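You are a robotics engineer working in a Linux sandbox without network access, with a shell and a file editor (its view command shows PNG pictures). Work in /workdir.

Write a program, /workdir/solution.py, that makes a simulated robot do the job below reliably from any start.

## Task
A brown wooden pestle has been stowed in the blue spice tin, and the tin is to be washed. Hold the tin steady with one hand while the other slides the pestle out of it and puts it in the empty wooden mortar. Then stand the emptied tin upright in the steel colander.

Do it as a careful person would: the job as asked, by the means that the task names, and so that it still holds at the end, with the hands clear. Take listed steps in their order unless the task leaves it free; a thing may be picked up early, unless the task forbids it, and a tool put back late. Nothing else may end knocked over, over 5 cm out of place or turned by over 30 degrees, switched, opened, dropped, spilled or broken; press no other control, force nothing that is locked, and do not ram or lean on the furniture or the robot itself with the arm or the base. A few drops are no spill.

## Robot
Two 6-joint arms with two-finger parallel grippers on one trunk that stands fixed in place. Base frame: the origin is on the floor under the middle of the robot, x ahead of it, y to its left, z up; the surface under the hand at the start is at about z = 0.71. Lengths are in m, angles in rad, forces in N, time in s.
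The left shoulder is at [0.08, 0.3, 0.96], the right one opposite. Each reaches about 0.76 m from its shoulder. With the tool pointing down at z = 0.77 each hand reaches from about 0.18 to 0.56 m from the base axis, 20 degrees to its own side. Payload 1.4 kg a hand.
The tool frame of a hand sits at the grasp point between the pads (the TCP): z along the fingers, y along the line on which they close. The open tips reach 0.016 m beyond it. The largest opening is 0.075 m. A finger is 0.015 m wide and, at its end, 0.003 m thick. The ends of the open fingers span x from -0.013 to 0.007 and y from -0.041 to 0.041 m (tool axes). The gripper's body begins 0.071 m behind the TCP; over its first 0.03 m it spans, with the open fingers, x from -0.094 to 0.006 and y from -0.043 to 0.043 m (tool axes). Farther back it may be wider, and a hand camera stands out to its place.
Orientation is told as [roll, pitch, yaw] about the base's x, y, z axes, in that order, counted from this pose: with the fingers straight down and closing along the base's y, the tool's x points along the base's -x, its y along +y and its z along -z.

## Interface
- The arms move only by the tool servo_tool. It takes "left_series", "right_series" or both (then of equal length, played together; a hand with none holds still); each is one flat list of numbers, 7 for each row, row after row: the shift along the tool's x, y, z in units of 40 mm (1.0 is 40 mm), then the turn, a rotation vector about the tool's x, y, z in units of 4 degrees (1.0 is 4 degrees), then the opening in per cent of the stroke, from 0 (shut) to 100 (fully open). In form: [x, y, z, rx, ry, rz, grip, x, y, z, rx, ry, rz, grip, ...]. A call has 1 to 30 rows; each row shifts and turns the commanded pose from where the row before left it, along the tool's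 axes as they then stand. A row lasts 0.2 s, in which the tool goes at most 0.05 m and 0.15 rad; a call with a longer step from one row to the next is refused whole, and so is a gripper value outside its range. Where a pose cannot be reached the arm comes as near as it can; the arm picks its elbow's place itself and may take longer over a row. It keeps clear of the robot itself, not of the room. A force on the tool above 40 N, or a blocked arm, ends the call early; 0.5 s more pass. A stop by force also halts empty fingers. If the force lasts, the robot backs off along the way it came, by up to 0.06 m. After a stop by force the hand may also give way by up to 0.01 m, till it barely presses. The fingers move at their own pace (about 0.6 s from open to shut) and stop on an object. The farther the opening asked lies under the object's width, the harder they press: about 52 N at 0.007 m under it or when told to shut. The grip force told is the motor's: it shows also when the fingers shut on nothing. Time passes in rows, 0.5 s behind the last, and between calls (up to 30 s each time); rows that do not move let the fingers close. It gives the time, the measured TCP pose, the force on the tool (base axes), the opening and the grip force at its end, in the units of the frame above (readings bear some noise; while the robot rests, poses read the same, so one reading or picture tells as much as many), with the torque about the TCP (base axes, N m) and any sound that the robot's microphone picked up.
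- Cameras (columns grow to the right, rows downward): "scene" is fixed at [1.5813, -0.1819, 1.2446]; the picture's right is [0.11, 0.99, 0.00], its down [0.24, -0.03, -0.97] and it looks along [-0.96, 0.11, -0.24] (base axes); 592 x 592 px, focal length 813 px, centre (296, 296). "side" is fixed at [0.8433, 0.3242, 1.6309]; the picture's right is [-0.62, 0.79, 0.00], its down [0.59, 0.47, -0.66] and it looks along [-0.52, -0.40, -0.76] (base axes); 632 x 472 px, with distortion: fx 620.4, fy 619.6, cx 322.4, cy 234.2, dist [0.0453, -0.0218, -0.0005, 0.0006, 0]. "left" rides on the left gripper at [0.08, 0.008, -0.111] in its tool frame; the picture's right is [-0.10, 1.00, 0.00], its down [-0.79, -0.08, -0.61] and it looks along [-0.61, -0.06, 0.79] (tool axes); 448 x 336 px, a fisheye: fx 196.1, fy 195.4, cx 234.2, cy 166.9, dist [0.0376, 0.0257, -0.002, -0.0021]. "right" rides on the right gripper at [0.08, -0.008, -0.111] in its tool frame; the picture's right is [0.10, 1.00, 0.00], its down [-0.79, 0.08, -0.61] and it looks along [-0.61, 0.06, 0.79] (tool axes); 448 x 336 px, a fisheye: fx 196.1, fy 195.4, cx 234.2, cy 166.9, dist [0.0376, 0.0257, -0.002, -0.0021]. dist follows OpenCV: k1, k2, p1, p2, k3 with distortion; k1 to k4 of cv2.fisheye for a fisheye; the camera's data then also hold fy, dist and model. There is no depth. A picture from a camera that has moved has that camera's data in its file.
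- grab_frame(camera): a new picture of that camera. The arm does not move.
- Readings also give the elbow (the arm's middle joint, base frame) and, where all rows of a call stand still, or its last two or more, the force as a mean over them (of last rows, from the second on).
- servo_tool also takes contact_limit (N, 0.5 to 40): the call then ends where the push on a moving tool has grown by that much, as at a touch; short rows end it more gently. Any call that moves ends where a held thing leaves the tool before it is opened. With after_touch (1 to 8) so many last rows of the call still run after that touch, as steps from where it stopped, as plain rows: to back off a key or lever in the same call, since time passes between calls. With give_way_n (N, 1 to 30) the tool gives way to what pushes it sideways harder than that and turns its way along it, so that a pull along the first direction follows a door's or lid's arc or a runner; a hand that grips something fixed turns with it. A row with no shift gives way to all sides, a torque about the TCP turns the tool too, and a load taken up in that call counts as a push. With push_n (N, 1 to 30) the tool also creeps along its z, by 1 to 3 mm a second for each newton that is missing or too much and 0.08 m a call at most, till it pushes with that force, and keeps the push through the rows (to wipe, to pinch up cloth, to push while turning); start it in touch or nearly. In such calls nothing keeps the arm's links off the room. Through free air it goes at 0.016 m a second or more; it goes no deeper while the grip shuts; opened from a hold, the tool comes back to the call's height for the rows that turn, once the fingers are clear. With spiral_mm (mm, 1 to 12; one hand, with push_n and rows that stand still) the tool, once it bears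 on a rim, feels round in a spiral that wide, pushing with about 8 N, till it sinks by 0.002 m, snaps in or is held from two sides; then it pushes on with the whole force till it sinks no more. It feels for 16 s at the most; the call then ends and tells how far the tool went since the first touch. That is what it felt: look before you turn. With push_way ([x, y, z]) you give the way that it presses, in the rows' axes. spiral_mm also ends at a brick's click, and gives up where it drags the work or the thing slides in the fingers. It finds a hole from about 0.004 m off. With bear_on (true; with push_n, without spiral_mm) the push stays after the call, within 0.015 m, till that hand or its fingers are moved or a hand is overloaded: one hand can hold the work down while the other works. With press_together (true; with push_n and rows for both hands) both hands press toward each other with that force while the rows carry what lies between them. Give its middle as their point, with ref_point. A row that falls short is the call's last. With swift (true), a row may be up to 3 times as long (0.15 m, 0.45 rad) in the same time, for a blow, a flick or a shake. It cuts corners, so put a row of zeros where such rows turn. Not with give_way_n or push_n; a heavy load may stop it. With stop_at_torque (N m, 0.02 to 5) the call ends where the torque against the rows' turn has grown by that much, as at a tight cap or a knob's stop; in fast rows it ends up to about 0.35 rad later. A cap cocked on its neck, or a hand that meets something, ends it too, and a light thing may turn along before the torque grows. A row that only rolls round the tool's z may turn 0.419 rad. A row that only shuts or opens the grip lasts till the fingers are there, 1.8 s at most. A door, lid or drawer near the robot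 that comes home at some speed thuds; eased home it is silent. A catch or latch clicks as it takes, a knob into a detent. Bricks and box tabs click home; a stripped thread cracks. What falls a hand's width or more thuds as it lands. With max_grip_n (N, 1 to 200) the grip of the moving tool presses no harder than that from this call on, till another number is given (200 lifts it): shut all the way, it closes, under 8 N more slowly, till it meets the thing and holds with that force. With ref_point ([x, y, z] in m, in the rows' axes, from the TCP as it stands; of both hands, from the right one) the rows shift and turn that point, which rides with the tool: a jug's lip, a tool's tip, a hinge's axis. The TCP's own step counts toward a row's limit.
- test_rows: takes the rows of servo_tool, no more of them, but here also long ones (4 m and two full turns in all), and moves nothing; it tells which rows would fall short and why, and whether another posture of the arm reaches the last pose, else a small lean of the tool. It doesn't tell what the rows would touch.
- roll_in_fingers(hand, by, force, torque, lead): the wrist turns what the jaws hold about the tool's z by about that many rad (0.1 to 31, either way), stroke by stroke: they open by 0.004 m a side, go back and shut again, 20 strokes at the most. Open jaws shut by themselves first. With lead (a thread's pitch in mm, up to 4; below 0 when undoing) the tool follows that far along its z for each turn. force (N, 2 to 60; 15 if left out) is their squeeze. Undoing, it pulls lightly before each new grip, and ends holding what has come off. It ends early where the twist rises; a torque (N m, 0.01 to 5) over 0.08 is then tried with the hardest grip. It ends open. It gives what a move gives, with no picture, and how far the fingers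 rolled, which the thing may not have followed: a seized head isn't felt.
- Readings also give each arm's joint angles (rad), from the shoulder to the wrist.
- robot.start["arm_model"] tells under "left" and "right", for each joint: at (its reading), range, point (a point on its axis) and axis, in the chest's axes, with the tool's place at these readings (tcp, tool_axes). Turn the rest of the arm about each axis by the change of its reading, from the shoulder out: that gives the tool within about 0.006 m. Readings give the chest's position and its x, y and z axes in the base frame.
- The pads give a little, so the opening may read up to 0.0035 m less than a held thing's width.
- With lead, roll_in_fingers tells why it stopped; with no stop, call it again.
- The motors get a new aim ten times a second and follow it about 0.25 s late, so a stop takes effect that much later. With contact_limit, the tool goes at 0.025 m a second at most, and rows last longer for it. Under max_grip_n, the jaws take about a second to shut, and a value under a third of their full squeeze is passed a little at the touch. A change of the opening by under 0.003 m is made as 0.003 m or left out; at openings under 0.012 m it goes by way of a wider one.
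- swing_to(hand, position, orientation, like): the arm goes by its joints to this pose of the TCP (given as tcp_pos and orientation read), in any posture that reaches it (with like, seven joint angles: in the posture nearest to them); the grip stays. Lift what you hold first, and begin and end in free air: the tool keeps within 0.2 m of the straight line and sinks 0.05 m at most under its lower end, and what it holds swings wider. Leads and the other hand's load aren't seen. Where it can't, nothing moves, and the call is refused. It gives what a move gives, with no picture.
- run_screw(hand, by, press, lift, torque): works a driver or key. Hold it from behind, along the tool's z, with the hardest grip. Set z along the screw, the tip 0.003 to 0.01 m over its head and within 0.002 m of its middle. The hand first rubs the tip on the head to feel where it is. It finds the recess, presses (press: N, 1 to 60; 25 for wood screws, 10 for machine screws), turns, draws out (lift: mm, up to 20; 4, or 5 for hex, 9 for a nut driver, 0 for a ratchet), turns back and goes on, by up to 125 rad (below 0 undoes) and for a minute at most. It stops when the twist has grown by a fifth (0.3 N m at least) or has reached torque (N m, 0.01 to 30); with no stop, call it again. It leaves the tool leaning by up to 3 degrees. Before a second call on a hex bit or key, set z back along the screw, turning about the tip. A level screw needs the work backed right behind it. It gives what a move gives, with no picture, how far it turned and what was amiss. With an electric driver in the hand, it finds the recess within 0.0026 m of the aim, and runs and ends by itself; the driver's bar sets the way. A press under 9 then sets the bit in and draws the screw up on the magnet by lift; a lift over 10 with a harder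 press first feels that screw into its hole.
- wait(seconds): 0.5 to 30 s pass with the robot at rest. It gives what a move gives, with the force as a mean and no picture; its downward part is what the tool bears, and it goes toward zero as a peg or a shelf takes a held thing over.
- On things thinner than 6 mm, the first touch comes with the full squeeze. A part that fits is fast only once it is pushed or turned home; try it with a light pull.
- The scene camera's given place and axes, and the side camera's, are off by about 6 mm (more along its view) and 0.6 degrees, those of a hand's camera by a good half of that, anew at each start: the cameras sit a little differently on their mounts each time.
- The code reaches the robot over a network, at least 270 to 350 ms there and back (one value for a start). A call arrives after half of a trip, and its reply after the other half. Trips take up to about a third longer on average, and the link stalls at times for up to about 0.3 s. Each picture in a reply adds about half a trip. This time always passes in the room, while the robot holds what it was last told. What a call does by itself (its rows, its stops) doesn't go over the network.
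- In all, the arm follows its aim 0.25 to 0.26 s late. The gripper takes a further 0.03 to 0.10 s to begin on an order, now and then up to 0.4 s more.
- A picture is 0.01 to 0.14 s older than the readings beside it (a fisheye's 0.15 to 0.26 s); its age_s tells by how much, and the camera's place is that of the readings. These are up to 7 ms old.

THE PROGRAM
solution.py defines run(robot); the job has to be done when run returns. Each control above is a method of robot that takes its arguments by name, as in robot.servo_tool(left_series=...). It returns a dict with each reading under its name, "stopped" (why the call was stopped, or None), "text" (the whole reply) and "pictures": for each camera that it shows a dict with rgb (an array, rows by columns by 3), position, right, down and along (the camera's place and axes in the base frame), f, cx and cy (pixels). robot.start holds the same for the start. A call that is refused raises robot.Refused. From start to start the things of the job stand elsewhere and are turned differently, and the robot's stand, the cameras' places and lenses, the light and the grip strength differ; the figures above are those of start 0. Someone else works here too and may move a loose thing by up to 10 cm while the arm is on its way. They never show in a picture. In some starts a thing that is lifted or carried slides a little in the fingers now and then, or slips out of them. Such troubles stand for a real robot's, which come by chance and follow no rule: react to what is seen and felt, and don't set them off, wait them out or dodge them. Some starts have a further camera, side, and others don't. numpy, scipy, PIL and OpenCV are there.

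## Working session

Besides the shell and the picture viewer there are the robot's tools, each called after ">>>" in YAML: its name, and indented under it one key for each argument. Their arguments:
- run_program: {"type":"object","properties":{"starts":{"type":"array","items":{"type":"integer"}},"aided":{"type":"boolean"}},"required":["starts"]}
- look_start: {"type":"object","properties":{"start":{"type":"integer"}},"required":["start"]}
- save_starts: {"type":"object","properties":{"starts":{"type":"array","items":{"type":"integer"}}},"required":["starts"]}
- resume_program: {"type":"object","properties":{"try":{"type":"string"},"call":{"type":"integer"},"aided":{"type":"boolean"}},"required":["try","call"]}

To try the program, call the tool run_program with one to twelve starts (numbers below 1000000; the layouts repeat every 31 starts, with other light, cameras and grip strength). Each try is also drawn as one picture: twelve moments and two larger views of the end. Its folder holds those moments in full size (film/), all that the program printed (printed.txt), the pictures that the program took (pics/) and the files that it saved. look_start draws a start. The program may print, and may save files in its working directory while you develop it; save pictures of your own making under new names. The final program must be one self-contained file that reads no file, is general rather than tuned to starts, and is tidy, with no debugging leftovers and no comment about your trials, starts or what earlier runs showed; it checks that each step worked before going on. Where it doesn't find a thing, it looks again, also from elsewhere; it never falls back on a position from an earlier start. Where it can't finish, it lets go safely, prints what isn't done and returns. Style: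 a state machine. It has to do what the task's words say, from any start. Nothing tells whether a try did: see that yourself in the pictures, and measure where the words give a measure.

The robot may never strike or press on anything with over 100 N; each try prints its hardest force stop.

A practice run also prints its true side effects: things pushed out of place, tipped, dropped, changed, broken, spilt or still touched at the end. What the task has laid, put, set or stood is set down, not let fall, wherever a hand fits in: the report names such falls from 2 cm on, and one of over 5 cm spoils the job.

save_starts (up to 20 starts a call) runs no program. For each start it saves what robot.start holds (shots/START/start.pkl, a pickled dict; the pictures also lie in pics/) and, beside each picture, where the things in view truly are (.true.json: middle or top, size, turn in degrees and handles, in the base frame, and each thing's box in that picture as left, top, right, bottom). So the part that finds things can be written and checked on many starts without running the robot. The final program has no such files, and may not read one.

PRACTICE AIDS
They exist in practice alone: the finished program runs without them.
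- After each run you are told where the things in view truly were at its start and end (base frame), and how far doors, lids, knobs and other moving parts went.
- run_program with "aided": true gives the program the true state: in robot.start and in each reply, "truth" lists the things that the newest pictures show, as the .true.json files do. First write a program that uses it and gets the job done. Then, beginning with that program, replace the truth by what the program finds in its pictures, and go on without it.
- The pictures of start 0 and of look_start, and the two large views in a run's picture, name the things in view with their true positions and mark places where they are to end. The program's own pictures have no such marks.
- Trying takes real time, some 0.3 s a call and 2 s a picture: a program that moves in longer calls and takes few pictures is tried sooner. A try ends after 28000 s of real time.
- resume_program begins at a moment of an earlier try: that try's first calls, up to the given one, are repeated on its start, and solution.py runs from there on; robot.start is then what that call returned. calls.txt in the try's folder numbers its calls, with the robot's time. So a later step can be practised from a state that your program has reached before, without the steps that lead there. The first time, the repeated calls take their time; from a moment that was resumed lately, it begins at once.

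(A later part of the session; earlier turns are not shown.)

```bash
cd /workdir; cat src/a_geom.py src/b_see.py
```

```text
from functools import cache
from itertools import combinations

import cv2
import numpy as np
from scipy.sparse.csgraph import dijkstra
from scipy.spatial.distance import cdist
from scipy.spatial.transform import Rotation

TABLE = 0.71
UP = np.array([0.0, 0.0, 1.0])
OPEN = 0.075
HANDS = ("left", "right")


# ---------------------------------------------------------------- geometry

def unit(v):
    return v / (np.linalg.norm(v, axis=-1, keepdims=True) + 1e-12)


def ramp(x, zero, one):
    return np.clip((x - zero) / (one - zero), 0.0, 1.0)


def turn(vector):
    return Rotation.from_rotvec(vector).as_matrix()


def turn_of(matrix):
    return Rotation.from_matrix(matrix).as_rotvec()


def heading(v):
    return np.degrees(np.arctan2(v[1], v[0]))


def level(azimuth):
    return np.array([np.cos(np.radians(azimuth)), np.sin(np.radians(azimuth)), 0.0])


def pointing(azimuth, pitch):
    """Tool axes with the fingers along an azimuth, pitched down, closing level (degrees)."""
    z = level(azimuth) * np.cos(np.radians(pitch)) - UP * np.sin(np.radians(pitch))
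    y = level(azimuth + 90)
    return np.column_stack([np.cross(y, z), y, z])


def leaning(azimuth, tilt):
    """The axes of a thing whose top leans that far toward the azimuth (degrees)."""
    return turn(np.radians(tilt) * level(azimuth + 90))


def along(corners, step):
    """Evenly spaced points on a polyline."""
    corners = np.asarray(corners, float)
    way = np.r_[0, np.cumsum(np.linalg.norm(np.diff(corners, axis=0), axis=1))]
    at = np.linspace(0, way[-1], max(2, int(way[-1] / step) + 1))
    return np.column_stack([np.interp(at, way, c) for c in corners.T])


def ring(radius, height, start=0.0, end=2 * np.pi, count=72):
    a = np.linspace(start, end, count, endpoint=False) + (end - start) / count / 2
    return np.column_stack([radius * np.cos(a), radius * np.sin(a), np.full(count, height)])


class Pose:
    """A place p and axes R in the base frame."""

    def __init__(self, p, R=np.eye(3)):
        self.p, self.R = np.array(p, float), np.array(R, float)

    def out(self, local):
        return self.p + np.asarray(local) @ self.R.T

    def into(self, points):
        return (np.asarray(points) - self.p) @ self.R

    def then(self, other):
        return Pose(self.out(other.p), self.R @ other.R)

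    def inverse(self):
        return Pose(-self.p @ self.R, self.R.T)

    def shifted(self, shift):
        return Pose(self.p + shift, self.R)

    def toward(self, other, part):
        return Pose(self.p + part * (other.p - self.p), turn(part * turn_of(other.R @ self.R.T)) @ self.R)

    @property
    def axis(self):
        return self.R[:, 2]

    @property
    def tilt(self):
        return np.degrees(np.arccos(np.clip(self.R[2, 2], -1, 1)))


class Body(Pose):
    """A pose to be fitted, with how far it may lie from its first guess (m and degrees)."""

    def __init__(self, pose, shift, angle):
        super().__init__(pose.p, pose.R)
        self.guess = Pose(pose.p, pose.R)
        self.spread = np.r_[np.broadcast_to(shift, 3), np.radians(np.broadcast_to(angle, 3))] + 1e-5


# ---------------------------------------------------------------- colours
# A colour is (log brightness, log red/green, log blue/green).

def colours(rgb):
    logs = np.log(rgb + 8.0)
    return np.log(rgb.mean(-1) + 8.0), logs[..., 0] - logs[..., 1], logs[..., 2] - logs[..., 1]


def blue(c):
    return ramp(c[2], 0.03, 0.18) * ramp(c[1] + c[2], 0.08, 0.24) * ramp(c[1], 0.5, 0.35)


def brown(c):
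    return ramp(c[1], 0.42, 0.60) * ramp(c[2], -0.15, -0.35)


def grey(c):
    return ramp(abs(c[1] - 0.04), 0.26, 0.14) * ramp(abs(c[2] + 0.02), 0.30, 0.16)


def blue_edge(inner, outer):
    return blue(inner) * ramp(inner[2] - outer[2] + 0.5 * np.minimum(inner[1] - outer[1], 0.2), 0.04, 0.2)


def brown_edge(inner, outer):
    return ramp(inner[1], 0.35, 0.55) * ramp(inner[1] - outer[1], 0.04, 0.22)


def hollow_edge(inner, outer):
    return ramp(inner[1], 0.25, 0.42) * ramp(outer[0] - inner[0], 0.08, 0.35)


def steel_edge(inner, outer):
    warmer = (outer[1] - outer[2]) - (inner[1] - inner[2])
    return grey(inner) * np.maximum(ramp(abs(warmer), 0.12, 0.45), 0.5 * ramp(inner[0] - outer[0], 0.2, 0.6))


def any_edge(inner, outer):
    return ramp(sum(abs(a - b) for a, b in zip(inner, outer)), 0.25, 0.7)


def finger_edge(inner, outer):
    warmer = (outer[1] - outer[2]) - (inner[1] - inner[2])
    return grey(inner) * ramp(inner[0], 5.0, 4.7) * np.maximum(ramp(warmer, 0.1, 0.4), ramp(outer[0] - inner[0], 0.2, 0.6))


# ---------------------------------------------------------------- things
# Things are turned about their own z, with the foot at the origin. For an eye in these axes, outlines() gives
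# curves as (points, a point on the inner side, edge test) and patches() gives (points, colour, weight).
# `wall` is the middle line (radius, height) of the solid part, which reaches `thick` to both sides of it.
# What is in a vessel rests on its `floor`, leans by about one of its `tilts` and shows through its `window`.

def silhouette(profile, eye, step):
    points = np.vstack([ring(r, h) for r, h in profile])
    ahead = unit(points.mean(0) - eye)
    across = unit(np.cross(ahead, [0.3, 0.2, 0.93]))
    rays = points - eye
    flat = np.column_stack([rays @ across, rays @ np.cross(ahead, across)]) / np.maximum(rays @ ahead, 1e-3)[:, None]
    hull = cv2.convexHull((1000 * flat).astype(np.float32), returnPoints=False).ravel()
    return along(points[np.r_[hull, hull[0]]], step)


class Thing:
    """Something that stands on the table, sits in a vessel or is carried."""

    def __init__(self, *vessels):
        self.vessels = vessels  # those that it fits into
        self.base = None  # the vessel or the hand that it goes with
        self.local = None  # its pose in the axes of that base
        self.holder = None  # the hand that grips it
        self.stirred = True  # whether it may have been pushed since the last look
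        self.seen = 0.0  # the share of its outline that the last look confirmed

    @property
    def pose(self):
        return self.base.pose.then(self.local) if self.base else self.local

    @pose.setter
    def pose(self, pose):
        self.local = self.base.pose.inverse().then(pose) if self.base else Pose(pose.p, pose.R)

    @property
    def carried(self):
        return self.base is not None and (self.base is self.holder or self.base.carried)

    @property
    def standing(self):
        return self.base is None and self.local is not None and self.local.tilt < 10

    def put(self, pose, base=None):
        self.base, self.stirred = base, True
        self.pose = pose

    def body(self):
        """The pose for a fit, with how far the thing may have shifted and turned since the last look."""
        if self.carried:
            return Body(self.pose, 0.008, 4.0)
        if self.standing:
            return Body(self.pose, np.multiply((1, 1, 0), 0.03 if self.stirred else 0.003), 0.0)
        return Body(self.pose, (0.006, 0.006, 0.002), 4.0) if self.stirred else Body(self.pose, 0.001, 0.3)

    def contains(self, thing):
        """Whether the thing's foot is in this vessel, with its top uppermost."""
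        foot = self.pose.into(thing.pose.p)
        return np.hypot(foot[0], foot[1]) < self.radius and 0.0 < foot[2] + 0.01 < self.height + 0.02 and thing.pose.tilt < 75

    def hides(self, points, eye):
        """Which points lie in this vessel where the eye does not see them through its window."""
        points, eye = self.pose.into(points), self.pose.into(eye)
        inside = (np.hypot(points[..., 0], points[..., 1]) < self.radius) & (points[..., 2] < self.height + 0.01)
        part = (self.height - points[..., 2]) / np.maximum(eye[2] - points[..., 2], 1e-3)
        crossing = points + part[..., None] * (eye - points)
        return inside & (np.hypot(crossing[..., 0], crossing[..., 1]) >= self.window)

    def off_axis(self, point):
        """How far the point lies from the thing's middle line."""
        local = self.pose.into(point)
        return np.linalg.norm(local - np.clip(local[2], 0.0, self.height) * UP)

    def balls(self):
        return np.vstack([np.column_stack([ring(self.radius, h, count=10), np.full(10, 0.003)])
                          for h in np.linspace(0, self.height, 8)])

    def gap(self, balls):
        """The least distance between these balls and the thing."""
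        local = self.pose.into(balls[:, :3])
        flat = np.column_stack([np.hypot(local[:, 0], local[:, 1]), local[:, 2]])[:, None] - self.wall[:-1]
        edges = np.diff(self.wall, axis=0)
        part = np.clip((flat * edges).sum(-1) / (edges ** 2).sum(-1), 0, 1)
        return (np.linalg.norm(flat - part[..., None] * edges, axis=-1).min(1) - balls[:, 3]).min() - self.thick


class Tin(Thing):
    name, radius, height, label = "tin", 0.036, 0.16, 0.14
    floor, tilts, window = 0.004, (0,), 0.0
    opening, squeeze = OPEN, 40
    wall, thick = np.array([(0, 0), (radius, 0), (radius, height)]), 0.0

    def outlines(self, eye):
        facing = np.arctan2(eye[1], eye[0])
        half = np.arccos(min(0.99, self.radius / np.hypot(eye[0], eye[1])))
        middle = np.array([0, 0, self.label / 2])
        curves = []
        for a in (facing - half, facing + half):
            x, y = self.radius * np.cos(a), self.radius * np.sin(a)
            curves.append((along([(x, y, 0.008), (x, y, self.label - 0.005)], 0.004), middle, blue_edge))
        for h in (0.003, self.label):
            arc = ring(self.radius, h, facing - 0.85 * half, facing + 0.85 * half, 18)
            curves.append((arc, arc * [1, 1, 0] + middle, blue_edge))
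        return curves

    def patches(self, eye):
        facing = np.arctan2(eye[1], eye[0])
        front = np.vstack([ring(self.radius, h, facing - 1.0, facing + 1.0, 4) for h in np.linspace(0.015, 0.125, 6)])
        return [(front, blue, 1.0), (silhouette([(0.055, -0.02), (0.055, 0.16)], eye, 0.025), blue, -0.8)]


class Pestle(Thing):
    name, radius, height = "pestle", 0.020, 0.224
    opening, squeeze = 0.065, 200
    profile = [(0.009, 0.0), (0.017, 0.007), (0.0215, 0.02), (0.022, 0.1), (0.0203, 0.218), (0.014, 0.224)]
    wall, thick = np.array([(0, 0.02), (0, height - 0.02)]), 0.022

    def outlines(self, eye):
        points = silhouette(self.profile, eye, 0.004)
        return [(points, points * [0, 0, 0.9] + [0, 0, 0.011], brown_edge)]

    def patches(self, eye):
        inside = silhouette([(0.008, 0.012), (0.008, self.height - 0.012)], eye, 0.02)
        return [(inside, brown, 1.0), (silhouette([(0.038, -0.012), (0.036, self.height + 0.012)], eye, 0.02), brown, -1.0)]


class Mortar(Thing):
    name, radius, height, mouth = "mortar", 0.078, 0.103, 0.061
    floor, tilts, window = 0.027, (30, 48), 0.0
    profile = [(0.052, 0.0), (0.061, 0.012), (0.068, 0.035), (0.073, 0.065), (0.077, 0.092), (0.074, 0.100)]
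    wall, thick = np.array([(0, 0.018), (0.05, 0.018), (0.062, 0.045), (0.069, 0.094)]), 0.009

    def outlines(self, eye):
        curves = [(silhouette(self.profile, eye, 0.008), np.array([0, 0, 0.05]), brown_edge)]
        if eye[2] > self.height + 0.2 * np.hypot(eye[0], eye[1]):
            curves.append((ring(self.mouth, 0.101, count=48), np.array([0, 0, 0.101]), hollow_edge))
        return curves

    def patches(self, eye):
        inside = np.vstack([silhouette([(0.04, 0.01), (0.066, 0.092)], eye, 0.02), ring(0.03, 0.06, count=6)])
        return [(inside, brown, 1.0), (silhouette([(0.075, -0.015), (0.1, 0.115)], eye, 0.025), brown, -0.8)]


class Colander(Thing):
    """Its wall has a brim as wide as the handles, whichever way they point."""
    name, radius, height = "colander", 0.118, 0.120
    floor, tilts, window = 0.022, (0, 35, 55, 75), 0.108
    wall, thick = np.array([(0, 0.022), (0.055, 0.022), (0.09, 0.05), (0.108, 0.085), (0.116, 0.119), (0.147, 0.122)]), 0.003

    def outlines(self, eye):
        return [(ring(self.radius, self.height), np.array([0, 0, self.height]), steel_edge)]

    def patches(self, eye):
        inside = np.vstack([ring(0.1, self.height, count=24), ring(0.05, self.height, count=8)])
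        return [(inside, grey, 1.0), (ring(0.14, self.height, count=32), grey, -1.0)]


class Mouth:
    """The bare band round the tin's open end, in the tin's axes."""
    vessels = ()

    def outlines(self, eye):
        return [(ring(Tin.radius, Tin.height, count=40), np.array([0, 0, Tin.height - 0.01]), any_edge)]


class Fingers:
    """The edges of a hand's open fingers that its own camera sees, in the tool's axes."""
    vessels = ()
    inner = [(-0.001, 0.0375, 0.0145), (-0.007, 0.0375, 0.012), (-0.021, 0.0375, -0.004), (-0.039, 0.0385, -0.024)]
    outer = [(0.005, 0.0413, 0.012), (0.005, 0.0442, -0.005), (0.005, 0.0532, -0.030), (0.005, 0.0592, -0.045)]

    def outlines(self, eye):
        return [(along(np.multiply(edge, [1, side, 1]), 0.003), np.array([0.005, side * 0.040, -0.03]), finger_edge)
                for edge in (self.inner, self.outer) for side in (-1, 1)]


# ---------------------------------------------------------------- pictures

class View:
    """A picture whose camera rides at `mount` on `body`."""

    def __init__(self, picture, body, mount):
        self.lens, self.body, self.mount = picture, body, mount
        self.screen, self.maps = None, {}
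        self.rgb = cv2.GaussianBlur(picture["rgb"].astype(np.float32), (0, 0), 0.6)
        self.soft = cv2.GaussianBlur(self.rgb, (0, 0), 1.2)
        self.focal = picture["f"]

    @property
    def camera(self):
        return self.body.then(self.mount)

    def project(self, points):
        lens, q = self.lens, self.camera.into(points)
        k = lens.get("dist")
        if lens.get("model") == "fisheye":
            r = np.hypot(q[..., 0], q[..., 1]) + 1e-12
            a = np.minimum(np.arctan2(r, q[..., 2]), 1.6)
            scale = a * (1 + a ** 2 * np.polyval(k[::-1], a ** 2)) / r
            x, y = q[..., 0] * scale, q[..., 1] * scale
        else:
            x, y = (np.clip(q[..., i] / np.maximum(q[..., 2], 1e-3), -1.5, 1.5) for i in (0, 1))
            if k is not None:
                rr = x * x + y * y
                scale = 1 + rr * (k[0] + rr * (k[1] + rr * k[4]))
                x, y = (x * scale + 2 * k[2] * x * y + k[3] * (rr + 2 * x * x),
                        y * scale + 2 * k[3] * x * y + k[2] * (rr + 2 * y * y))
        return np.stack([self.focal * x + lens["cx"], lens.get("fy", self.focal) * y + lens["cy"]], -1)

    def sample(self, image, pixels):
        flat = pixels.reshape(-1, pixels.shape[-2], 2).astype(np.float32)
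        values = cv2.remap(image, flat[..., 0], flat[..., 1], cv2.INTER_LINEAR, borderMode=cv2.BORDER_REPLICATE)
        return values.reshape(pixels.shape[:-1] + image.shape[2:])

    def map(self, colour):
        if colour not in self.maps:
            self.maps[colour] = colour(colours(self.soft)).astype(np.float32)
        return self.maps[colour]

    def shows(self, points, pixels, vessels):
        """Which points lie in the picture and are hidden neither by the robot nor in these vessels."""
        rows, columns = self.rgb.shape[:2]
        seen = (pixels > 3).all(-1) & (pixels < [columns - 4, rows - 4]).all(-1)
        if self.lens.get("model") == "fisheye":
            seen &= np.hypot(pixels[..., 0] - self.lens["cx"], pixels[..., 1] - self.lens["cy"]) < 1.12 * self.focal
        if self.screen is not None:
            far = np.linalg.norm(points - self.camera.p, axis=-1)
            spot = np.clip(pixels.astype(int), 0, [columns - 1, rows - 1])
            seen &= far < self.screen[spot[..., 1], spot[..., 0]]
        for vessel in vessels:
            seen &= ~vessel.hides(points, self.camera.p)
        return seen

    def hide_behind(self, balls):
        """Notes for each pixel how far off the nearest of these balls is."""
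        self.screen = np.full(self.rgb.shape[:2], 9.0, np.float32)
        far = np.linalg.norm(balls[:, :3] - self.camera.p, axis=1)
        pixels = self.project(balls[:, :3])
        ahead = self.camera.into(balls[:, :3])[:, 2] > 0.02
        for i in np.argsort(-far):
            if ahead[i]:
                size = int(self.focal * balls[i, 3] / far[i]) + 3
                cv2.circle(self.screen, tuple(int(v) for v in pixels[i]), size, float(far[i]) - 0.05, -1)


class Sighting:
    """The outline of one shape, at one body, in one view. It may lie `slack` (m) from where it is expected."""

    def __init__(self, view, shape, body, slack):
        self.view, self.shape, self.body, self.slack = view, shape, body, slack
        self.offset = np.zeros(2)
        self.support, self.count = 0.0, 0

    def trace(self):
        """The visible outline as it is expected: own points, pixels, outward normals and edge tests."""
        view, parts = self.view, []
        for points, inner, test in self.shape.outlines(self.body.into(view.camera.p)):
            world = self.body.out(points)
            pixels = view.project(world)
            normals = unit(np.gradient(pixels, axis=0))[:, ::-1] * [1, -1]
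            inward = view.project(self.body.out(points + 0.1 * (inner - points))) - pixels
            normals *= -np.sign((normals * inward).sum(1, keepdims=True))
            keep = view.shows(world, pixels + self.offset, self.shape.vessels)
            if keep.any():
                parts.append((points[keep], pixels[keep] + self.offset, normals[keep], test))
        return parts

    def slide(self, reach):
        """Slides the outline over the picture by up to `reach` pixels to where it fits best."""
        steps = np.arange(-int(reach / 2), int(reach / 2) + 1) * 2.0
        shifts = np.stack(np.meshgrid(steps, steps), -1).reshape(-1, 1, 2)
        score = np.zeros(len(shifts))
        for _, pixels, normals, test in self.trace():
            inner, outer = (colours(self.view.sample(self.view.soft, pixels + shifts + d * normals)) for d in (-2.5, 2.5))
            score += test(inner, outer).sum(1)
        score *= 1 - 0.15 * (shifts[:, 0] ** 2).sum(1) / reach ** 2
        self.offset = shifts[score.argmax(), 0] if score.max() > 0 else np.zeros(2)

    def measure(self, reach):
        """Finds, across each point of the outline, the best edge within `reach` pixels."""
        way = np.arange(-reach - 3.5, reach + 3.6, 0.5)
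        found = []
        for points, pixels, normals, test in self.trace():
            rgb = self.view.sample(self.view.rgb, pixels[:, None] + way[:, None] * normals[:, None])
            last = len(way) - 7

            def at(shift):
                return rgb[:, 7 + shift:last + shift]

            change = at(2) + at(1) - at(-1) - at(-2)
            slope = np.sqrt(((change - 0.6 * change.mean(-1, keepdims=True)) ** 2).sum(-1))
            fit = test(colours((at(-3) + at(-5)) / 2), colours((at(3) + at(5)) / 2))
            peak = np.zeros_like(fit)
            peak[:, 1:-1] = (slope[:, 1:-1] >= slope[:, :-2]) & (slope[:, 1:-1] > slope[:, 2:])
            fit = fit * peak * slope / (slope + 12)
            best = np.clip((fit * (1 - 0.4 * (way[7:last] / reach) ** 2)).argmax(1), 1, last - 9)
            each = np.arange(len(best))
            a, b, c = (slope[each, best + d] for d in (-1, 0, 1))
            across = way[7 + best] + 0.5 * np.clip((a - c) / np.minimum(2 * (a - 2 * b + c), -1e-6), -0.5, 0.5)
            found.append((points, pixels + across[:, None] * normals, normals, ramp(fit[each, best], 0.1, 0.5)))
        self.offset = np.zeros(2)
        self.count = sum(len(part[0]) for part in found)
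        if found:
            self.points, self.edges, self.normals, self.weights = map(np.concatenate, zip(*found))

    def misses(self, shift=0.0):
        """How many pixels the outline lies beside the edges found."""
        return ((self.view.project(self.body.out(self.points) + shift) - self.edges) * self.normals).sum(1)


def adjust(sightings, tolerance):
    """Moves the bodies of things and cameras so that the outlines meet their edges."""
    bodies = list({id(b): b for s in sightings for b in (s.body, s.view.body)}.values())
    slot = {id(b): np.arange(6 * i, 6 * i + 6) for i, b in enumerate(bodies)}
    firmness = np.concatenate([b.spread for b in bodies]) ** -2.0
    for _ in range(4):
        normal = np.diag(firmness)
        pull = -firmness * np.concatenate([np.r_[b.p - b.guess.p, turn_of(b.R @ b.guess.R.T)] for b in bodies])
        for s in sightings:
            if not s.count:
                continue
            miss = s.misses()
            slope = np.column_stack([s.misses(d) - miss for d in 1e-5 * np.eye(3)]) / 1e-5
            world = s.body.out(s.points)
            rows = np.hstack([slope, np.cross(world - s.body.p, slope), -slope, -np.cross(world - s.view.body.p, slope)])
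            weight = s.weights / (1 + (miss / tolerance) ** 2) ** 2 / max(1.5, tolerance) ** 2
            both = np.r_[slot[id(s.body)], slot[id(s.view.body)]]
            normal[np.ix_(both, both)] += rows.T @ (weight[:, None] * rows)
            pull[both] -= rows.T @ (weight * miss)
        step = np.linalg.solve(normal, pull)
        for b in bodies:
            b.p, b.R = b.p + step[slot[id(b)][:3]], turn(step[slot[id(b)][3:]]) @ b.R


def fit(sightings):
    """Fits the sightings together and notes how many points of each outline lie on their edge."""
    for s in sightings:
        view = s.view
        distance = np.linalg.norm(s.body.p - view.camera.p)
        s.slide(np.clip(view.focal * (s.slack / distance + 1.5 * view.body.spread[3:].max()), 4, 44))
    for reach, tolerances in ((6, (40, 15, 6)), (6, (3,)), (4, (2,)), (3, (1.5,))):
        for s in sightings:
            s.measure(reach)
        for tolerance in tolerances:
            adjust(sightings, tolerance)
    for s in sightings:
        s.support = (s.weights * (abs(s.misses()) < 1.5)).sum() if s.count else 0.0


def search(views, shape, spots, R=np.eye(3)):
    """How well the views show the shape's colours with its foot at each of the spots and its axes as R."""
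    total, shown = np.zeros(len(spots)), np.zeros(len(spots))
    cells = np.floor(spots[:, :2] / 0.12) @ [1, 1000]
    for view in views:
        for cell in np.unique(cells):
            here = cells == cell
            score, share = 0.0, 1.0
            for points, colour, weight in shape.patches((view.camera.p - spots[here].mean(0)) @ R):
                world = spots[here, None] + points @ R.T
                pixels = view.project(world)
                seen = view.shows(world, pixels, shape.vessels)
                values = view.sample(view.map(colour), pixels)
                score = score + weight * (values * seen).sum(1) / np.maximum(seen.sum(1), 1)
                share = np.minimum(share, seen.mean(1))
            total[here] += score * share
            shown[here] += share
    return total / (shown + 0.5)
```

```bash
cd /workdir; cat src/c_arm.py src/d_hand.py src/e_world.py
```

```text
# ---------------------------------------------------------------- the robot's shape

def balls_on(corners, radius):
    points = along(corners, 0.7 * radius)
    return np.column_stack([points, np.full(len(points), radius)])


@cache
def hand_balls(width):
    """Balls (x, y, z, r) that fill a hand, in the tool's axes."""
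    parts = []
    for z, back in zip((0.013, 0.005, -0.005, -0.017, -0.030, -0.043, -0.056),
                       (-0.007, -0.012, -0.019, -0.029, -0.040, -0.058, -0.085)):
        r = np.interp(z, [-0.056, -0.005, 0.013], [0.012, 0.005, 0.003])
        for side in (-1, 1):
            parts.append(balls_on([(0.006 - r, side * (width / 2 + r), z), (back, side * (width / 2 + r), z)], r))
    for x in np.linspace(-0.085, -0.003, 6):
        parts.append(balls_on([(x, -0.036, -0.072), (x, 0.036, -0.072)], 0.012))
    parts += [balls_on([(-0.044, 0, -0.1), (-0.044, 0, -0.18)], 0.031), balls_on([(-0.1, 0, -0.16), (-0.1, 0, -0.17)], 0.055),
              balls_on([(-0.014, 0, -0.118), (0.08, 0, -0.118)], 0.008), balls_on([(0.088, -0.007, -0.119), (0.088, 0.007, -0.119)], 0.016)]
    return np.vstack(parts)


def placed(balls, pose):
    return np.column_stack([pose.out(balls[:, :3]), balls[:, 3]])


def apart(these, those):
    return (cdist(these[:, :3], those[:, :3]) - these[:, 3:] - those[:, 3]).min()


class Chain:
    """The joints of one arm."""

    def __init__(self, model, chest):
        used = [i for i, axis in enumerate(model["axis"]) if np.any(axis)]
        self.used = used
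        self.rest = np.array(model["at"])[used]
        self.limits = np.array(model["range"])[used]
        self.points = chest.out(np.array(model["point"])[used])
        self.axes = unit(np.array(model["axis"])[used] @ chest.R.T)
        self.tool = chest.then(Pose(model["tcp"], Rotation.from_matrix(np.transpose(model["tool_axes"])).as_matrix()))

    def forward(self, angles):
        """The tool's pose and each joint's point and axis."""
        moved, points, axes = Pose(np.zeros(3)), [], []
        for R, point, axis in zip(turn(self.axes * (angles - self.rest)[:, None]), self.points, self.axes):
            points.append(moved.out(point))
            axes.append(moved.R @ axis)
            moved = moved.then(Pose(point - R @ point, R))
        return moved.then(self.tool), np.array(points), np.array(axes)

    def solve(self, goal, angles=None, margin=1.0):
        """Joint angles that reach the goal with the elbow bent and clear of the joints' ends, or None."""
        angles = self.rest.copy() if angles is None else angles.copy()
        for _ in range(25):
            tool, points, axes = self.forward(angles)
            miss = np.r_[goal.p - tool.p, 0.2 * turn_of(goal.R @ tool.R.T)]
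            if np.linalg.norm(miss) < 1e-4:
                return angles if self.bend(points) > 0.02 * margin else None
            slope = np.vstack([np.cross(axes, tool.p - points).T, 0.2 * axes.T])
            step = np.linalg.solve(slope.T @ slope + 1e-4 * np.eye(len(angles)), slope.T @ miss)
            angles = np.clip(angles + step / max(1.0, 2 * abs(step).max()), *(self.limits + np.multiply(margin, (0.1, -0.1))).T)
        return None

    @staticmethod
    def bend(points):
        """The share by which the arm, with its joints at these points, is shorter than when stretched."""
        return 1 - np.linalg.norm(points[3] - points[1]) / np.linalg.norm(np.diff(points[1:4], axis=0), axis=1).sum()

    def cramp(self, angles):
        """Grows quickly as a joint nears its end or the arm its full stretch."""
        return 3 * np.exp(-abs(self.limits - angles[:, None]).min() / 0.1) + 2 * np.exp(-self.bend(self.forward(angles)[1]) / 0.015)

    def balls(self, angles):
        return balls_on(self.forward(angles)[1][1:5], 0.04)


# ---------------------------------------------------------------- moving

class Trouble(Exception):
    """A step did not work."""


def row(step, opening):
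    return [*(step.p / 0.04), *(np.degrees(turn_of(step.R)) / 4), 100 * opening / OPEN]


def span(a, b):
    """How far two poses lie apart (m), a turn counting as a way."""
    return max(np.linalg.norm(b.p - a.p), 0.28 * np.linalg.norm(turn_of(b.R @ a.R.T)))


class Hand:
    """One arm: what it reads, where it truly is, and how it is moved."""
    PLAY = np.array([0.004, 0.012, 0.0045, 0.0045, 0.005, 0.0045])  # how far friction lets a joint trail its aim

    def __init__(self, robot, name):
        self.robot, self.name = robot, name
        chest = Pose(robot.start["chest position"], np.transpose(robot.start["chest axes"]))
        self.chain = Chain(robot.start["arm_model"][name], chest)
        self.side = side = 1 if name == "left" else -1
        self.park = Pose(chest.out([0.30, side * 0.32, 0.09]), pointing(-side * 15, 65))
        self.error = Pose(np.zeros(3))  # the true pose against the read one, as last seen
        self.seen_at = None
        self.trail = np.zeros(6)
        self.opening = OPEN
        self.holds = self.mount = None
        self.failed = []  # grips that did not work
        self.read(robot.start)

    def read(self, reply):
        name = self.name
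        axes = Rotation.from_euler("xyz", reply[name + "_orientation"]).as_matrix() @ np.diag([-1.0, 1.0, -1.0])
        self.reading = Pose(reply[name + "_tcp_pos"], axes)
        self.angles = np.array(reply[name + "_joint angles"])[self.chain.used]
        self.width = reply[name + "_grip_width"]
        self.shape = hand_balls(self.width)

    def true(self, reading):
        return Pose(reading.p + self.error.p, self.error.R @ reading.R)

    @property
    def pose(self):
        return self.true(self.reading)

    @pose.setter
    def pose(self, seen):
        self.error = Pose(seen.p - self.reading.p, seen.R @ self.reading.R.T)
        self.seen_at = self.angles

    def body(self):
        """The pose for a fit: the more the joints have turned since the last look, the less sure it is."""
        change = 1.0 if self.seen_at is None else min(1.0, 2 * abs(self.angles - self.seen_at).max())
        return Body(self.pose, 0.002 + 0.005 * change, 0.5 + 1.5 * change)

    def outward(self, point):
        """The heading from the shoulder to the point."""
        return heading(point - self.chain.points[0])

    def solve(self, pose, near=None, margin=1.0):
        return self.chain.solve(Pose(pose.p - self.error.p, self.error.R.T @ pose.R), near, margin)

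    def balls(self, angles=None):
        pose = self.pose if angles is None else self.true(self.chain.forward(angles)[0])
        return np.vstack([self.chain.balls(self.angles if angles is None else angles), placed(self.shape, pose)])

    def send(self, rows, **options):
        reply = self.robot.servo_tool(**{self.name + "_series": [float(v) for r in rows for v in r]}, **options)
        self.read(reply)
        return reply["stopped"] or next((text for key, text in reply.items() if "out of reach" in key), None)

    def grips(self, thing):
        """Whether the fingers stand as far apart as the thing is wide."""
        return -0.011 < self.width - 2 * thing.radius < 0.006 and self.opening == 0.0

    def grip(self, opening, **options):
        self.opening = opening
        self.send([row(Pose(np.zeros(3)), opening)] * 3, **options)

    def line(self, goals, pace):
        """Joint angles along straight lines through the goals, `pace` (m) apart."""
        path, last = [self.angles], self.pose
        for goal in goals:
            count = int(span(last, goal) / pace) + 1
            for i in range(count):
                path.append(self.solve(last.toward(goal, (i + 1) / count), path[-1], margin=0.0))
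                if path[-1] is None:
                    raise Trouble(f"the {self.name} hand cannot reach {np.round(goal.p, 2)}")
            last = goal
        return path[1:]

    def follow(self, path, **options):
        """Runs along the joint angles, leading each joint by as much as it trails. Returns why it stopped, or None."""
        moved, trail, rows = self.angles, self.trail, []
        aim = self.chain.forward(moved + trail)[0]
        for angles, after in zip(path, [*path[1:], path[-1]]):
            going = abs(after - moved) > 0.003
            trail = np.where(going, np.sign(after - moved) * self.PLAY, trail)
            moved = np.where(going, angles, moved)
            last, aim = aim, self.chain.forward(moved + trail)[0]
            poses = [last.toward(aim, part) for part in np.linspace(0, 1, int(span(last, aim) / 0.04) + 2)]
            rows += [row(a.inverse().then(b), self.opening) for a, b in zip(poses, poses[1:])]
        stopped = None
        while rows and not stopped:
            stopped, rows = self.send(rows[:30], **options), rows[30:]
        self.trail = trail * (not stopped)
        if not stopped and span(self.reading, self.chain.forward(path[-1])[0]) > 0.035:
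            return "it did not get there"
        return stopped


# ---------------------------------------------------------------- the scene

def camera_pose(picture):
    axes = np.column_stack([picture["right"], picture["down"], picture["along"]])
    return Pose(picture["position"], Rotation.from_matrix(axes).as_matrix())


def grid(middle, reach, step=0.01):
    x, y = np.meshgrid(*(np.arange(-int(r / step), int(r / step) + 1) * step for r in np.broadcast_to(reach, 2)))
    return middle + np.column_stack([x.ravel(), y.ravel(), np.zeros(x.size)])


class Scene:
    """Where the things and the hands are, as the cameras show it."""
    WHOLE_TABLE = grid(np.array([0.57, 0.0, TABLE]), (0.33, 0.6))
    SURE, FOUND = 0.3, 0.15  # shares of a thing's outline

    def __init__(self, robot, hands):
        self.robot, self.hands = robot, hands
        self.mortar, self.colander = Mortar(), Colander()
        self.tin = Tin(self.mortar, self.colander)
        self.pestle = Pestle(self.tin, self.mortar, self.colander)
        self.things = self.mortar, self.colander, self.tin, self.pestle
        pictures = robot.start["pictures"]
        self.fixed = {name: Body(camera_pose(pictures[name]), 0.006, 0.5) for name in pictures if name not in HANDS}
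        for hand in hands:
            self.learn_mount(hand, pictures[hand.name])

    @staticmethod
    def learn_mount(hand, picture):
        """Finds where the hand's camera sits from where it sees the open fingers."""
        origin = Pose(np.zeros(3))
        hand.mount = Body(hand.reading.inverse().then(camera_pose(picture)), 0.003, 0.4)
        fit([Sighting(View(picture, hand.mount, origin), Fingers(), Body(origin, 0, 0), 0.006)])

    def views(self, hands):
        """New pictures from the fixed cameras and from those of these hands."""
        cameras = [(name, body, Pose(np.zeros(3))) for name, body in self.fixed.items()]
        cameras += [(hand.name, hand.body(), hand.mount) for hand in hands]
        robot = np.vstack([hand.balls() for hand in self.hands])
        views = {}
        for name, body, mount in cameras:
            views[name] = View(self.robot.grab_frame(camera=name)["pictures"][name], body, mount)
            views[name].hide_behind(robot)
        return views

    def other(self, hand):
        return self.hands[1 - self.hands.index(hand)]

    def refine(self, views):
        """Fits the things and the hands to the views."""
        sightings = {}
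        for thing in self.things:
            body = thing.body()
            sightings[thing] = [Sighting(view, thing, body, 0.025 if thing.carried else 0.015) for view in views.values()]
        fit(sum(sightings.values(), []))
        for hand in self.hands:
            if hand.name in views:
                hand.pose = views[hand.name].body
        for thing, its in sightings.items():
            thing.pose, thing.stirred = its[0].body, False
            thing.seen = sum(s.support for s in its) / (sum(s.count for s in its) + 20)

    def track(self, thing, views):
        """Follows a standing thing that has been shifted."""
        spots = grid(thing.pose.p, 0.13)
        scores = search(views.values(), thing, spots)
        near = np.linalg.norm(spots - thing.pose.p, axis=1) < 0.012
        if scores.max() > max(0.25, scores[near].max() + 0.08):
            thing.put(Pose(spots[scores.argmax()]))
            self.stir(thing)

    def stir(self, thing):
        """Notes that the thing, and so whatever is in it, may have been pushed."""
        for each in self.things:
            each.stirred |= thing in (each, each.base)

    def settle(self, thing, views, guesses):
        """Tries guesses (pose, base) for a thing in turn and keeps the one that the views bear out best."""
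        tried = [(thing.seen, thing.pose, thing.base)]
        for pose, base in guesses:
            thing.put(pose, base)
            self.refine(views)
            if thing.seen > self.SURE:
                return
            tried.append((thing.seen, thing.pose, base))
        thing.put(*max(tried, key=lambda trial: trial[0])[1:])
        self.refine(views)

    def guesses(self, thing, views):
        """Where the colours suggest that the thing is: in each vessel, standing on the table or lying on it."""
        kinds = [(vessel, grid(vessel.pose.out([0, 0, vessel.floor]), 0.7 * vessel.radius), vessel.tilts) for vessel in thing.vessels]
        kinds += [(None, self.WHOLE_TABLE, (0,)), (None, self.WHOLE_TABLE[::2], (90,))]
        for base, spots, tilts in kinds:
            found = []
            for R in (leaning(azimuth, tilt) for tilt in tilts for azimuth in range(0, 360 if tilt else 1, 20)):
                feet = spots + thing.radius * np.hypot(R[0, 2], R[1, 2]) * UP
                scores = search(views.values(), thing, feet, R)
                found.append((scores.max(), Pose(feet[scores.argmax()], R)))
            score, pose = max(found, key=lambda pair: pair[0])
            if score > 0.15:
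                yield pose, base

    def turn_mouth_right(self, views):
        """The tin's label looks the same either way round; the open end is the one with the bare band."""
        def support(pose):
            sightings = [Sighting(view, Mouth(), Body(pose, 0, 0), 0.0) for view in views.values()]
            for sighting in sightings:
                sighting.measure(2)
            return sum(sighting.weights.sum() for sighting in sightings if sighting.count)

        tin = self.tin
        tin.pose = max(tin.pose, tin.pose.then(Pose((tin.label + 0.003) * UP, leaning(0, 180))), key=support)

    def look(self, *hands):
        """Brings the things, and these hands, up to date."""
        views = self.views(hands)
        for thing in self.things:
            if thing.standing and not thing.holder:
                self.track(thing, views)
        self.refine(views)
        for hand in hands:
            thing = hand.holds
            if thing and thing.carried and thing.seen < self.FOUND + 0.05:
                swings = [Pose(np.zeros(3), leaning(0, angle)) for angle in (15, -15, 30, -30)]
                self.settle(thing, views, [(hand.pose.then(swing).then(thing.local), hand) for swing in swings])

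    def survey(self):
        """Looks all over the table for whatever no hand holds. Returns the names of the things not found."""
        views = self.views(self.hands)
        for thing in (self.mortar, self.colander, self.tin):
            if not thing.holder and (thing.standing or thing.local is None):
                thing.put(Pose(self.WHOLE_TABLE[search(views.values(), thing, self.WHOLE_TABLE).argmax()]))
        if self.pestle.local is None:
            self.pestle.put(self.tin.pose.shifted(self.tin.floor * UP), self.tin)
        self.refine(views)
        for thing in (self.tin, self.pestle):
            if thing.seen < self.SURE and not thing.holder:
                self.settle(thing, views, self.guesses(thing, views))
        if self.tin.pose.tilt > 20 and not self.tin.holder:
            self.turn_mouth_right(views)
        missing = [thing.name for thing in self.things if thing.seen < self.FOUND and not thing.holder]
        if not missing:
            self.fixed = {name: Body(body, 0.0005, 0.03) for name, body in self.fixed.items()}
        return missing

    def room(self, balls, ignoring=()):
        """The least distance between these balls and the table or a thing that is not carried."""
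        gaps = [thing.gap(balls) for thing in self.things if not thing.carried and thing not in ignoring]
        return min((balls[:, 2] - balls[:, 3]).min() - TABLE, *gaps)
```

```bash
cd /workdir; cat src/f_plan.py
```

```text
# ---------------------------------------------------------------- planning

def risk(*rooms):
    """Grows quickly as any of these clearances (m) shrinks."""
    return np.exp(-np.array(rooms) / 0.012).sum()


def crowding(these, those):
    """The risk that one hand meets the fingers or the wrist of the other."""
    wrist = these[:, 3] > 0.03
    return risk(apart(these[wrist], those)) + 2 * risk(2 * apart(these[~wrist], those))


def reaches(hand, poses, angles=None, margin=1.0):
    for pose in poses:
        angles = hand.solve(pose, angles, margin)
        if angles is None:
            return False
    return True


def cheapest(choices):
    return min(choices, key=lambda choice: choice.cost, default=None)


class Grip:
    """A way to take a thing: at a height along it, the fingers heading and pitched so (degrees).
    The hand comes down by `perch` a little way off, then goes in along its fingers."""
    STANDOFF = 0.05

    def __init__(self, hand, thing, height, azimuth, pitch, perch, cost=0.0):
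        self.hand, self.thing, self.height, self.azimuth, self.pitch = hand, thing, height, azimuth, pitch
        self.perch, self.cost = perch, cost
        self.angles = self.balls = None

    def pose(self, back=0.0, rise=0.0):
        R = pointing(self.azimuth, self.pitch)
        return Pose(self.thing.pose.out([0, 0, self.height]) - (back + 0.004) * R[:, 2] + rise * UP, R)

    @property
    def tool(self):
        """The hand's pose in the thing's axes."""
        return self.thing.pose.inverse().then(self.pose())

    def check(self, scene):
        """Whether the hand reaches it and has room on its way in."""
        hand, thing = self.hand, self.thing
        self.angles = hand.solve(self.pose())
        if self.angles is None or not reaches(hand, [self.pose(self.STANDOFF, rise) for rise in (0.0, self.perch)], self.angles):
            return False
        shape = hand_balls(thing.opening)
        self.balls = np.vstack([hand.chain.balls(self.angles), *(placed(shape, self.pose(back)) for back in (0.0, self.STANDOFF))])
        above = [placed(shape, self.pose(self.STANDOFF, rise)) for rise in np.arange(0.02, max(0.06, self.perch) + 0.01, 0.02)]
        nested = [each for each in (scene.tin, scene.pestle) if each is thing or scene.pestle.base is scene.tin]
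        room = scene.room(np.vstack([self.balls, *above]), ignoring=nested)
        if thing.gap(placed(shape[shape[:, 2] < -0.07], self.pose())) < 0.005:
            return False
        self.cost += risk(room) + hand.chain.cramp(self.angles) + 0.5 * sum(self.like(other) for other in hand.failed)
        return room > 0.002

    def like(self, other):
        return self.thing is other.thing and abs(self.azimuth - other.azimuth) < 12 and abs(self.pitch - other.pitch) < 8


class Place:
    """A way to set a thing down from `rise` above: its foot at a spot of a vessel (or of the table),
    its axes as R and the hand heading along an azimuth."""

    def __init__(self, thing, vessel, foot, R, azimuth, rise, cost=0.0):
        self.thing, self.vessel, self.foot, self.R, self.azimuth, self.rise, self.cost = thing, vessel, foot, R, azimuth, rise, cost

    def pose(self, rise=0.0, tool=None):
        """The pose of the hand that carries the thing, or of one that would sit at `tool` on it."""
        tool = tool or self.thing.local.inverse()
        foot = self.foot + (self.vessel.pose.p if self.vessel else 0.0)
        spin = turn(UP * np.radians(self.azimuth + 90 - heading(tool.R[:, 1])))
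        return Pose(foot + rise * UP, self.R @ spin).then(tool)

    def check(self, scene, hand, tool=None):
        """Whether the hand can come down to it, press a little farther and back off again."""
        pose = self.pose(0.0, tool)
        angles = hand.solve(pose)
        around = [pose.shifted(shift) for shift in (self.rise * UP, -0.015 * UP, 0.03 * (UP - pose.axis))]
        if angles is None or not reaches(hand, around, angles):
            return False
        balls = hand.balls(angles)
        if self.vessel is None:
            balls = np.vstack([balls, placed(self.thing.balls(), Pose(self.foot + 0.03 * UP, self.R))])
        rooms = scene.room(balls, ignoring=[self.thing]), apart(balls, scene.other(hand).balls()) - 0.02
        self.cost += risk(*rooms) + hand.chain.cramp(angles)
        return min(rooms) > 0.003


def draw_way(pestle, tin, tool, lean):
    """The poses of a hand, sitting at `tool` on the pestle, that slide it out of the tin. As less and less
    of it is inside, its top may lean toward the hand, by `lean` degrees in the end."""
    start, poses = pestle.pose, []
    back = np.cross(UP, start.R @ tool.R[:, 1])
    upright = turn(np.cross(start.axis, UP)) @ start.R
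    for part in np.linspace(0.2, 1, 9):
        foot = tin.pose.out([0, 0, part * (tin.height + 0.035)])
        inside = max(1e-3, tin.height - (foot[2] - tin.pose.p[2]))
        tilt = min(np.radians(lean) * part, np.arctan(0.009 / inside))
        poses.append(Pose(foot - back * inside * np.tan(tilt) / 2, turn(tilt * np.cross(UP, back)) @ upright).then(tool))
    return poses


def raised(hand, pose, rise):
    """Joint angles that far over the pose; where that is out of reach, with the hand more in line with the arm."""
    above, outward = pose.shifted(rise * UP), hand.outward(pose.p)
    for ease in (0.0, 0.25, 0.5, 0.75, 1.0):
        angles = hand.solve(above.toward(Pose(above.p - 0.08 * level(outward), pointing(outward, 15)), ease), margin=0.5)
        if angles is not None:
            return angles
    return None


class Planner:
    """Chooses grips, places and ways that are in reach and keep clear of everything."""

    def __init__(self, scene):
        self.scene = scene
        self.left, self.right = scene.hands
        self.mortar, self.colander, self.tin, self.pestle = scene.things

    # ---- grips

    def holds(self, hand):
        """Ways to hold the standing tin from the side, low enough to leave the pestle free."""
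        grips = [Grip(hand, self.tin, height, hand.side * azimuth, 14, 0.13)
                 for azimuth in range(-70, 41, 5) for height in (0.09, 0.1, 0.115, 0.13)]
        return [grip for grip in grips if grip.check(self.scene)]

    def draw(self, tool, angles, margin):
        """The straightest way out of the tin that the right hand, sitting at `tool` on the pestle, can reach."""
        ways = (draw_way(self.pestle, self.tin, tool, lean) for lean in (0, 10, 20, 30))
        return next((way for way in ways if reaches(self.right, way[::-4], angles, margin)), None)

    def pulls(self):
        """Ways to take the pestle's top from which it can be drawn out."""
        grips = [Grip(self.right, self.pestle, self.pestle.height - below, azimuth, pitch, 0.04, 20 * (0.032 - below))
                 for azimuth in range(0, 101, 10) for pitch in (25, 30, 35, 40, 45) for below in (0.032, 0.026, 0.02)]
        return [grip for grip in grips if grip.check(self.scene) and self.draw(grip.tool, grip.angles, 1.0)]

    def hold(self):
        """The left hand's hold on the tin that leaves the most room to both hands, or None."""
        pulls, holds = self.pulls(), self.holds(self.left)
        for hold in holds:
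            near = hold.balls[np.linalg.norm(hold.balls[:, :3] - hold.pose().p, axis=1) < 0.3]
            hold.cost += min((pull.cost + crowding(near, pull.balls) for pull in pulls), default=np.inf)
        return cheapest(holds)

    def pull(self):
        """The best grip on the pestle beside the hand that holds the tin, or None."""
        holder, pulls = self.left.balls(), self.pulls()
        for pull in pulls:
            pull.cost += crowding(holder, pull.balls)
        return cheapest(pull for pull in pulls if pull.cost < 3.0)

    def carry(self):
        """The best grip on the standing tin that is high and steep enough for the colander, or None."""
        hand, outward, found = self.left, self.left.outward(self.tin.pose.p), []
        if self.tin.pose.tilt > 20:
            return None
        for pitch, height in ((45, 0.125), (40, 0.128), (35, 0.133), (30, 0.14)):
            grips = [Grip(hand, self.tin, height, azimuth, pitch, 0.02, 0.01 * (45 - pitch) + 0.001 * abs(azimuth - outward))
                     for azimuth in range(-70, 41, 10)]
            grip = cheapest(grip for grip in grips if grip.check(self.scene) and reaches(hand, [grip.pose(0.0, 0.035)], grip.angles))
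            place = grip and self.in_colander(grip.tool)
            if place:
                grip.cost += place.cost
                found.append(grip)
        return cheapest(found)

    def pick(self, thing, hands, heights, place_for):
        """The best grip from above on a thing that lies or leans, of those with which it can be set down, or None."""
        grips = [Grip(hand, thing, height, heading(thing.pose.axis) + turned, pitch, 0.04, 0.05 * rank)
                 for hand in hands for rank, height in enumerate(heights) for turned in (0, 180) for pitch in range(30, 136, 10)]
        for grip in sorted((grip for grip in grips if grip.check(self.scene)), key=lambda grip: grip.cost):
            place = reaches(grip.hand, [grip.pose(0.0, 0.035)], grip.angles) and place_for(grip)
            if place and place.cost < 1.5:
                return grip
        return None

    def pick_pestle(self):
        return self.pick(self.pestle, [self.right], (0.185, 0.16, 0.135), lambda grip: self.in_mortar(grip.tool))

    def pick_tin(self):
        if self.tin.standing:
            return cheapest(self.holds(self.left) + self.holds(self.right))
        return self.pick(self.tin, self.scene.hands, (0.1, 0.12, 0.08, 0.135, 0.05),
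                         lambda grip: self.on_table(self.tin, self.spots()[:3], grip.hand, grip.tool))

    # ---- places

    def in_mortar(self, tool=None):
        """The best way to lean the pestle in the mortar, its top not toward the things beyond, or None."""
        floor = (self.mortar.floor + 0.004) * UP
        places = [Place(self.pestle, self.mortar, floor - 0.023 * level(azimuth + side), leaning(azimuth + side, 38),
                        azimuth, 0.115, 0.001 * abs(side - 180))
                  for azimuth in range(-40, 91, 10) for side in range(90, 271, 30) if level(azimuth + side)[0] < 0.1]
        return cheapest(place for place in places if place.check(self.scene, self.right, tool))

    def in_colander(self, tool=None):
        """The best way to stand the tin in the colander, or None."""
        outward = self.left.outward(self.colander.pose.p)
        places = [Place(self.tin, self.colander, self.colander.floor * UP, np.eye(3), azimuth, 0.125, 0.001 * abs(azimuth - outward))
                  for azimuth in range(-60, 61, 10)]
        return cheapest(place for place in places if place.check(self.scene, self.left, tool))

    def spots(self):
        """Spots on the table between the mortar and the colander."""
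        mortar, colander = self.mortar.pose.p, self.colander.pose.p
        front = max(0.46, min(mortar[0], colander[0]) - 0.04)
        return [np.array([x, colander[1] - aside, TABLE]) for x in (front, front + 0.05) for aside in (0.21, 0.25, 0.29)]

    def on_table(self, thing, spots, hand, tool=None):
        """The best way to stand the tin, or lay the pestle, on one of the spots, or None."""
        tilt, height, sides = (75, thing.radius, range(0, 360, 90)) if thing is self.pestle else (0, 0.0, [0])
        places = [Place(thing, None, spot + height * UP, leaning(azimuth + side, tilt), azimuth, 0.04)
                  for spot in spots for azimuth in range(-135, 136, 15) for side in sides]
        return cheapest(place for place in places if place.check(self.scene, hand, tool))

    def handy_place(self):
        """The place on the table for the carried tin from which the rest of the job goes most easily, or None."""
        tin, now, places = self.tin, (self.tin.pose, self.tin.base), []
        for spot in self.spots():
            place = self.on_table(tin, [spot], tin.holder)
            if place:
                tin.put(Pose(spot))
                grips = [self.carry()] + ([self.hold()] if self.pestle.base is tin else [])
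                tin.put(*now)
                place.cost += sum(grip.cost if grip else np.inf for grip in grips)
                places.append(place)
        return cheapest(place for place in places if place.cost < np.inf)

    # ---- ways

    def leg(self, hand, first, last):
        """Joint angles that turn evenly from one posture to another, in smaller steps where there is less room.
        Also gives the cost of that way and its least room."""
        other = self.scene.other(hand).balls()
        load = hand.holds if hand.holds and hand.holds.carried else None
        coarse = [hand.chain.forward(angles)[0] for angles in np.linspace(first, last, 5)]
        length = 4 * max(span(a, b) for a, b in zip(coarse, coarse[1:])) + 1e-4
        path, cost, least, done = [], 0.0, 1.0, 0.0
        while done < length:
            angles = first + (last - first) * done / length
            balls = hand.balls(angles)
            if load:
                balls = np.vstack([balls, placed(load.balls(), hand.true(hand.chain.forward(angles)[0]).then(load.local))])
            room = min(self.scene.room(balls), apart(balls, other))
            step = min(np.clip(0.5 * room, 0.01, 0.02 if load else 0.03), length - done + 1e-6)
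            path.append(angles)
            cost, least, done = cost + step * (1 + 40 * risk(0.8 * room)), min(least, room), done + step
        return [*path, last], cost, least

    def way_back(self, hand):
        """The way of an open hand off the thing between its fingers: along them, unless that is tighter than upward."""
        ways = []
        for rank, shift in enumerate((-0.055 * hand.pose.axis, 0.04 * (UP - hand.pose.axis), 0.06 * UP)):
            angles = hand.solve(hand.pose.shifted(shift), hand.angles, 0.2)
            if angles is not None:
                path, cost, _ = self.leg(hand, hand.angles, angles)
                ways.append((cost * 2 ** rank, path[1:]))
        if not ways:
            raise Trouble(f"the {hand.name} hand cannot back off")
        return min(ways, key=lambda way: way[0])[1]

    def route(self, hand, goal):
        """Joint angles on the way to the goal that keeps best clear of everything."""
        stops = [hand.angles, hand.solve(goal, margin=0.3), hand.solve(hand.park)]
        if stops[1] is None:
            raise Trouble(f"the {hand.name} hand cannot reach {np.round(goal.p, 2)}")
        for pose in (hand.pose, goal):
            shifts = ([0, 0.08 * hand.side, 0], -0.05 * pose.axis, 0.06 * UP - 0.05 * level(hand.outward(pose.p)))
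            stops += [raised(hand, pose, rise) for rise in (0.04, 0.13)] + [hand.solve(pose.shifted(s), margin=0.3) for s in shifts]
        stops = [angles for angles in stops if angles is not None]
        legs, costs = {}, np.zeros((len(stops), len(stops)))
        for i, j in combinations(range(len(stops)), 2):
            path, costs[i, j], least = self.leg(hand, stops[i], stops[j])
            legs[i, j], legs[j, i] = (path, least), (path[::-1], least)
        onward = dijkstra(costs, directed=False, indices=1, return_predecessors=True)[1]
        allowed = min(0.008, *(self.leg(hand, end, end)[2] for end in stops[:2])) - 0.006
        way, at = [], 0
        while at != 1:
            path, least = legs[at, onward[at]]
            if least < allowed:
                raise Trouble(f"the {hand.name} hand has no free way to {np.round(goal.p, 2)}")
            way, at = way + path[1:], onward[at]
        return way
```

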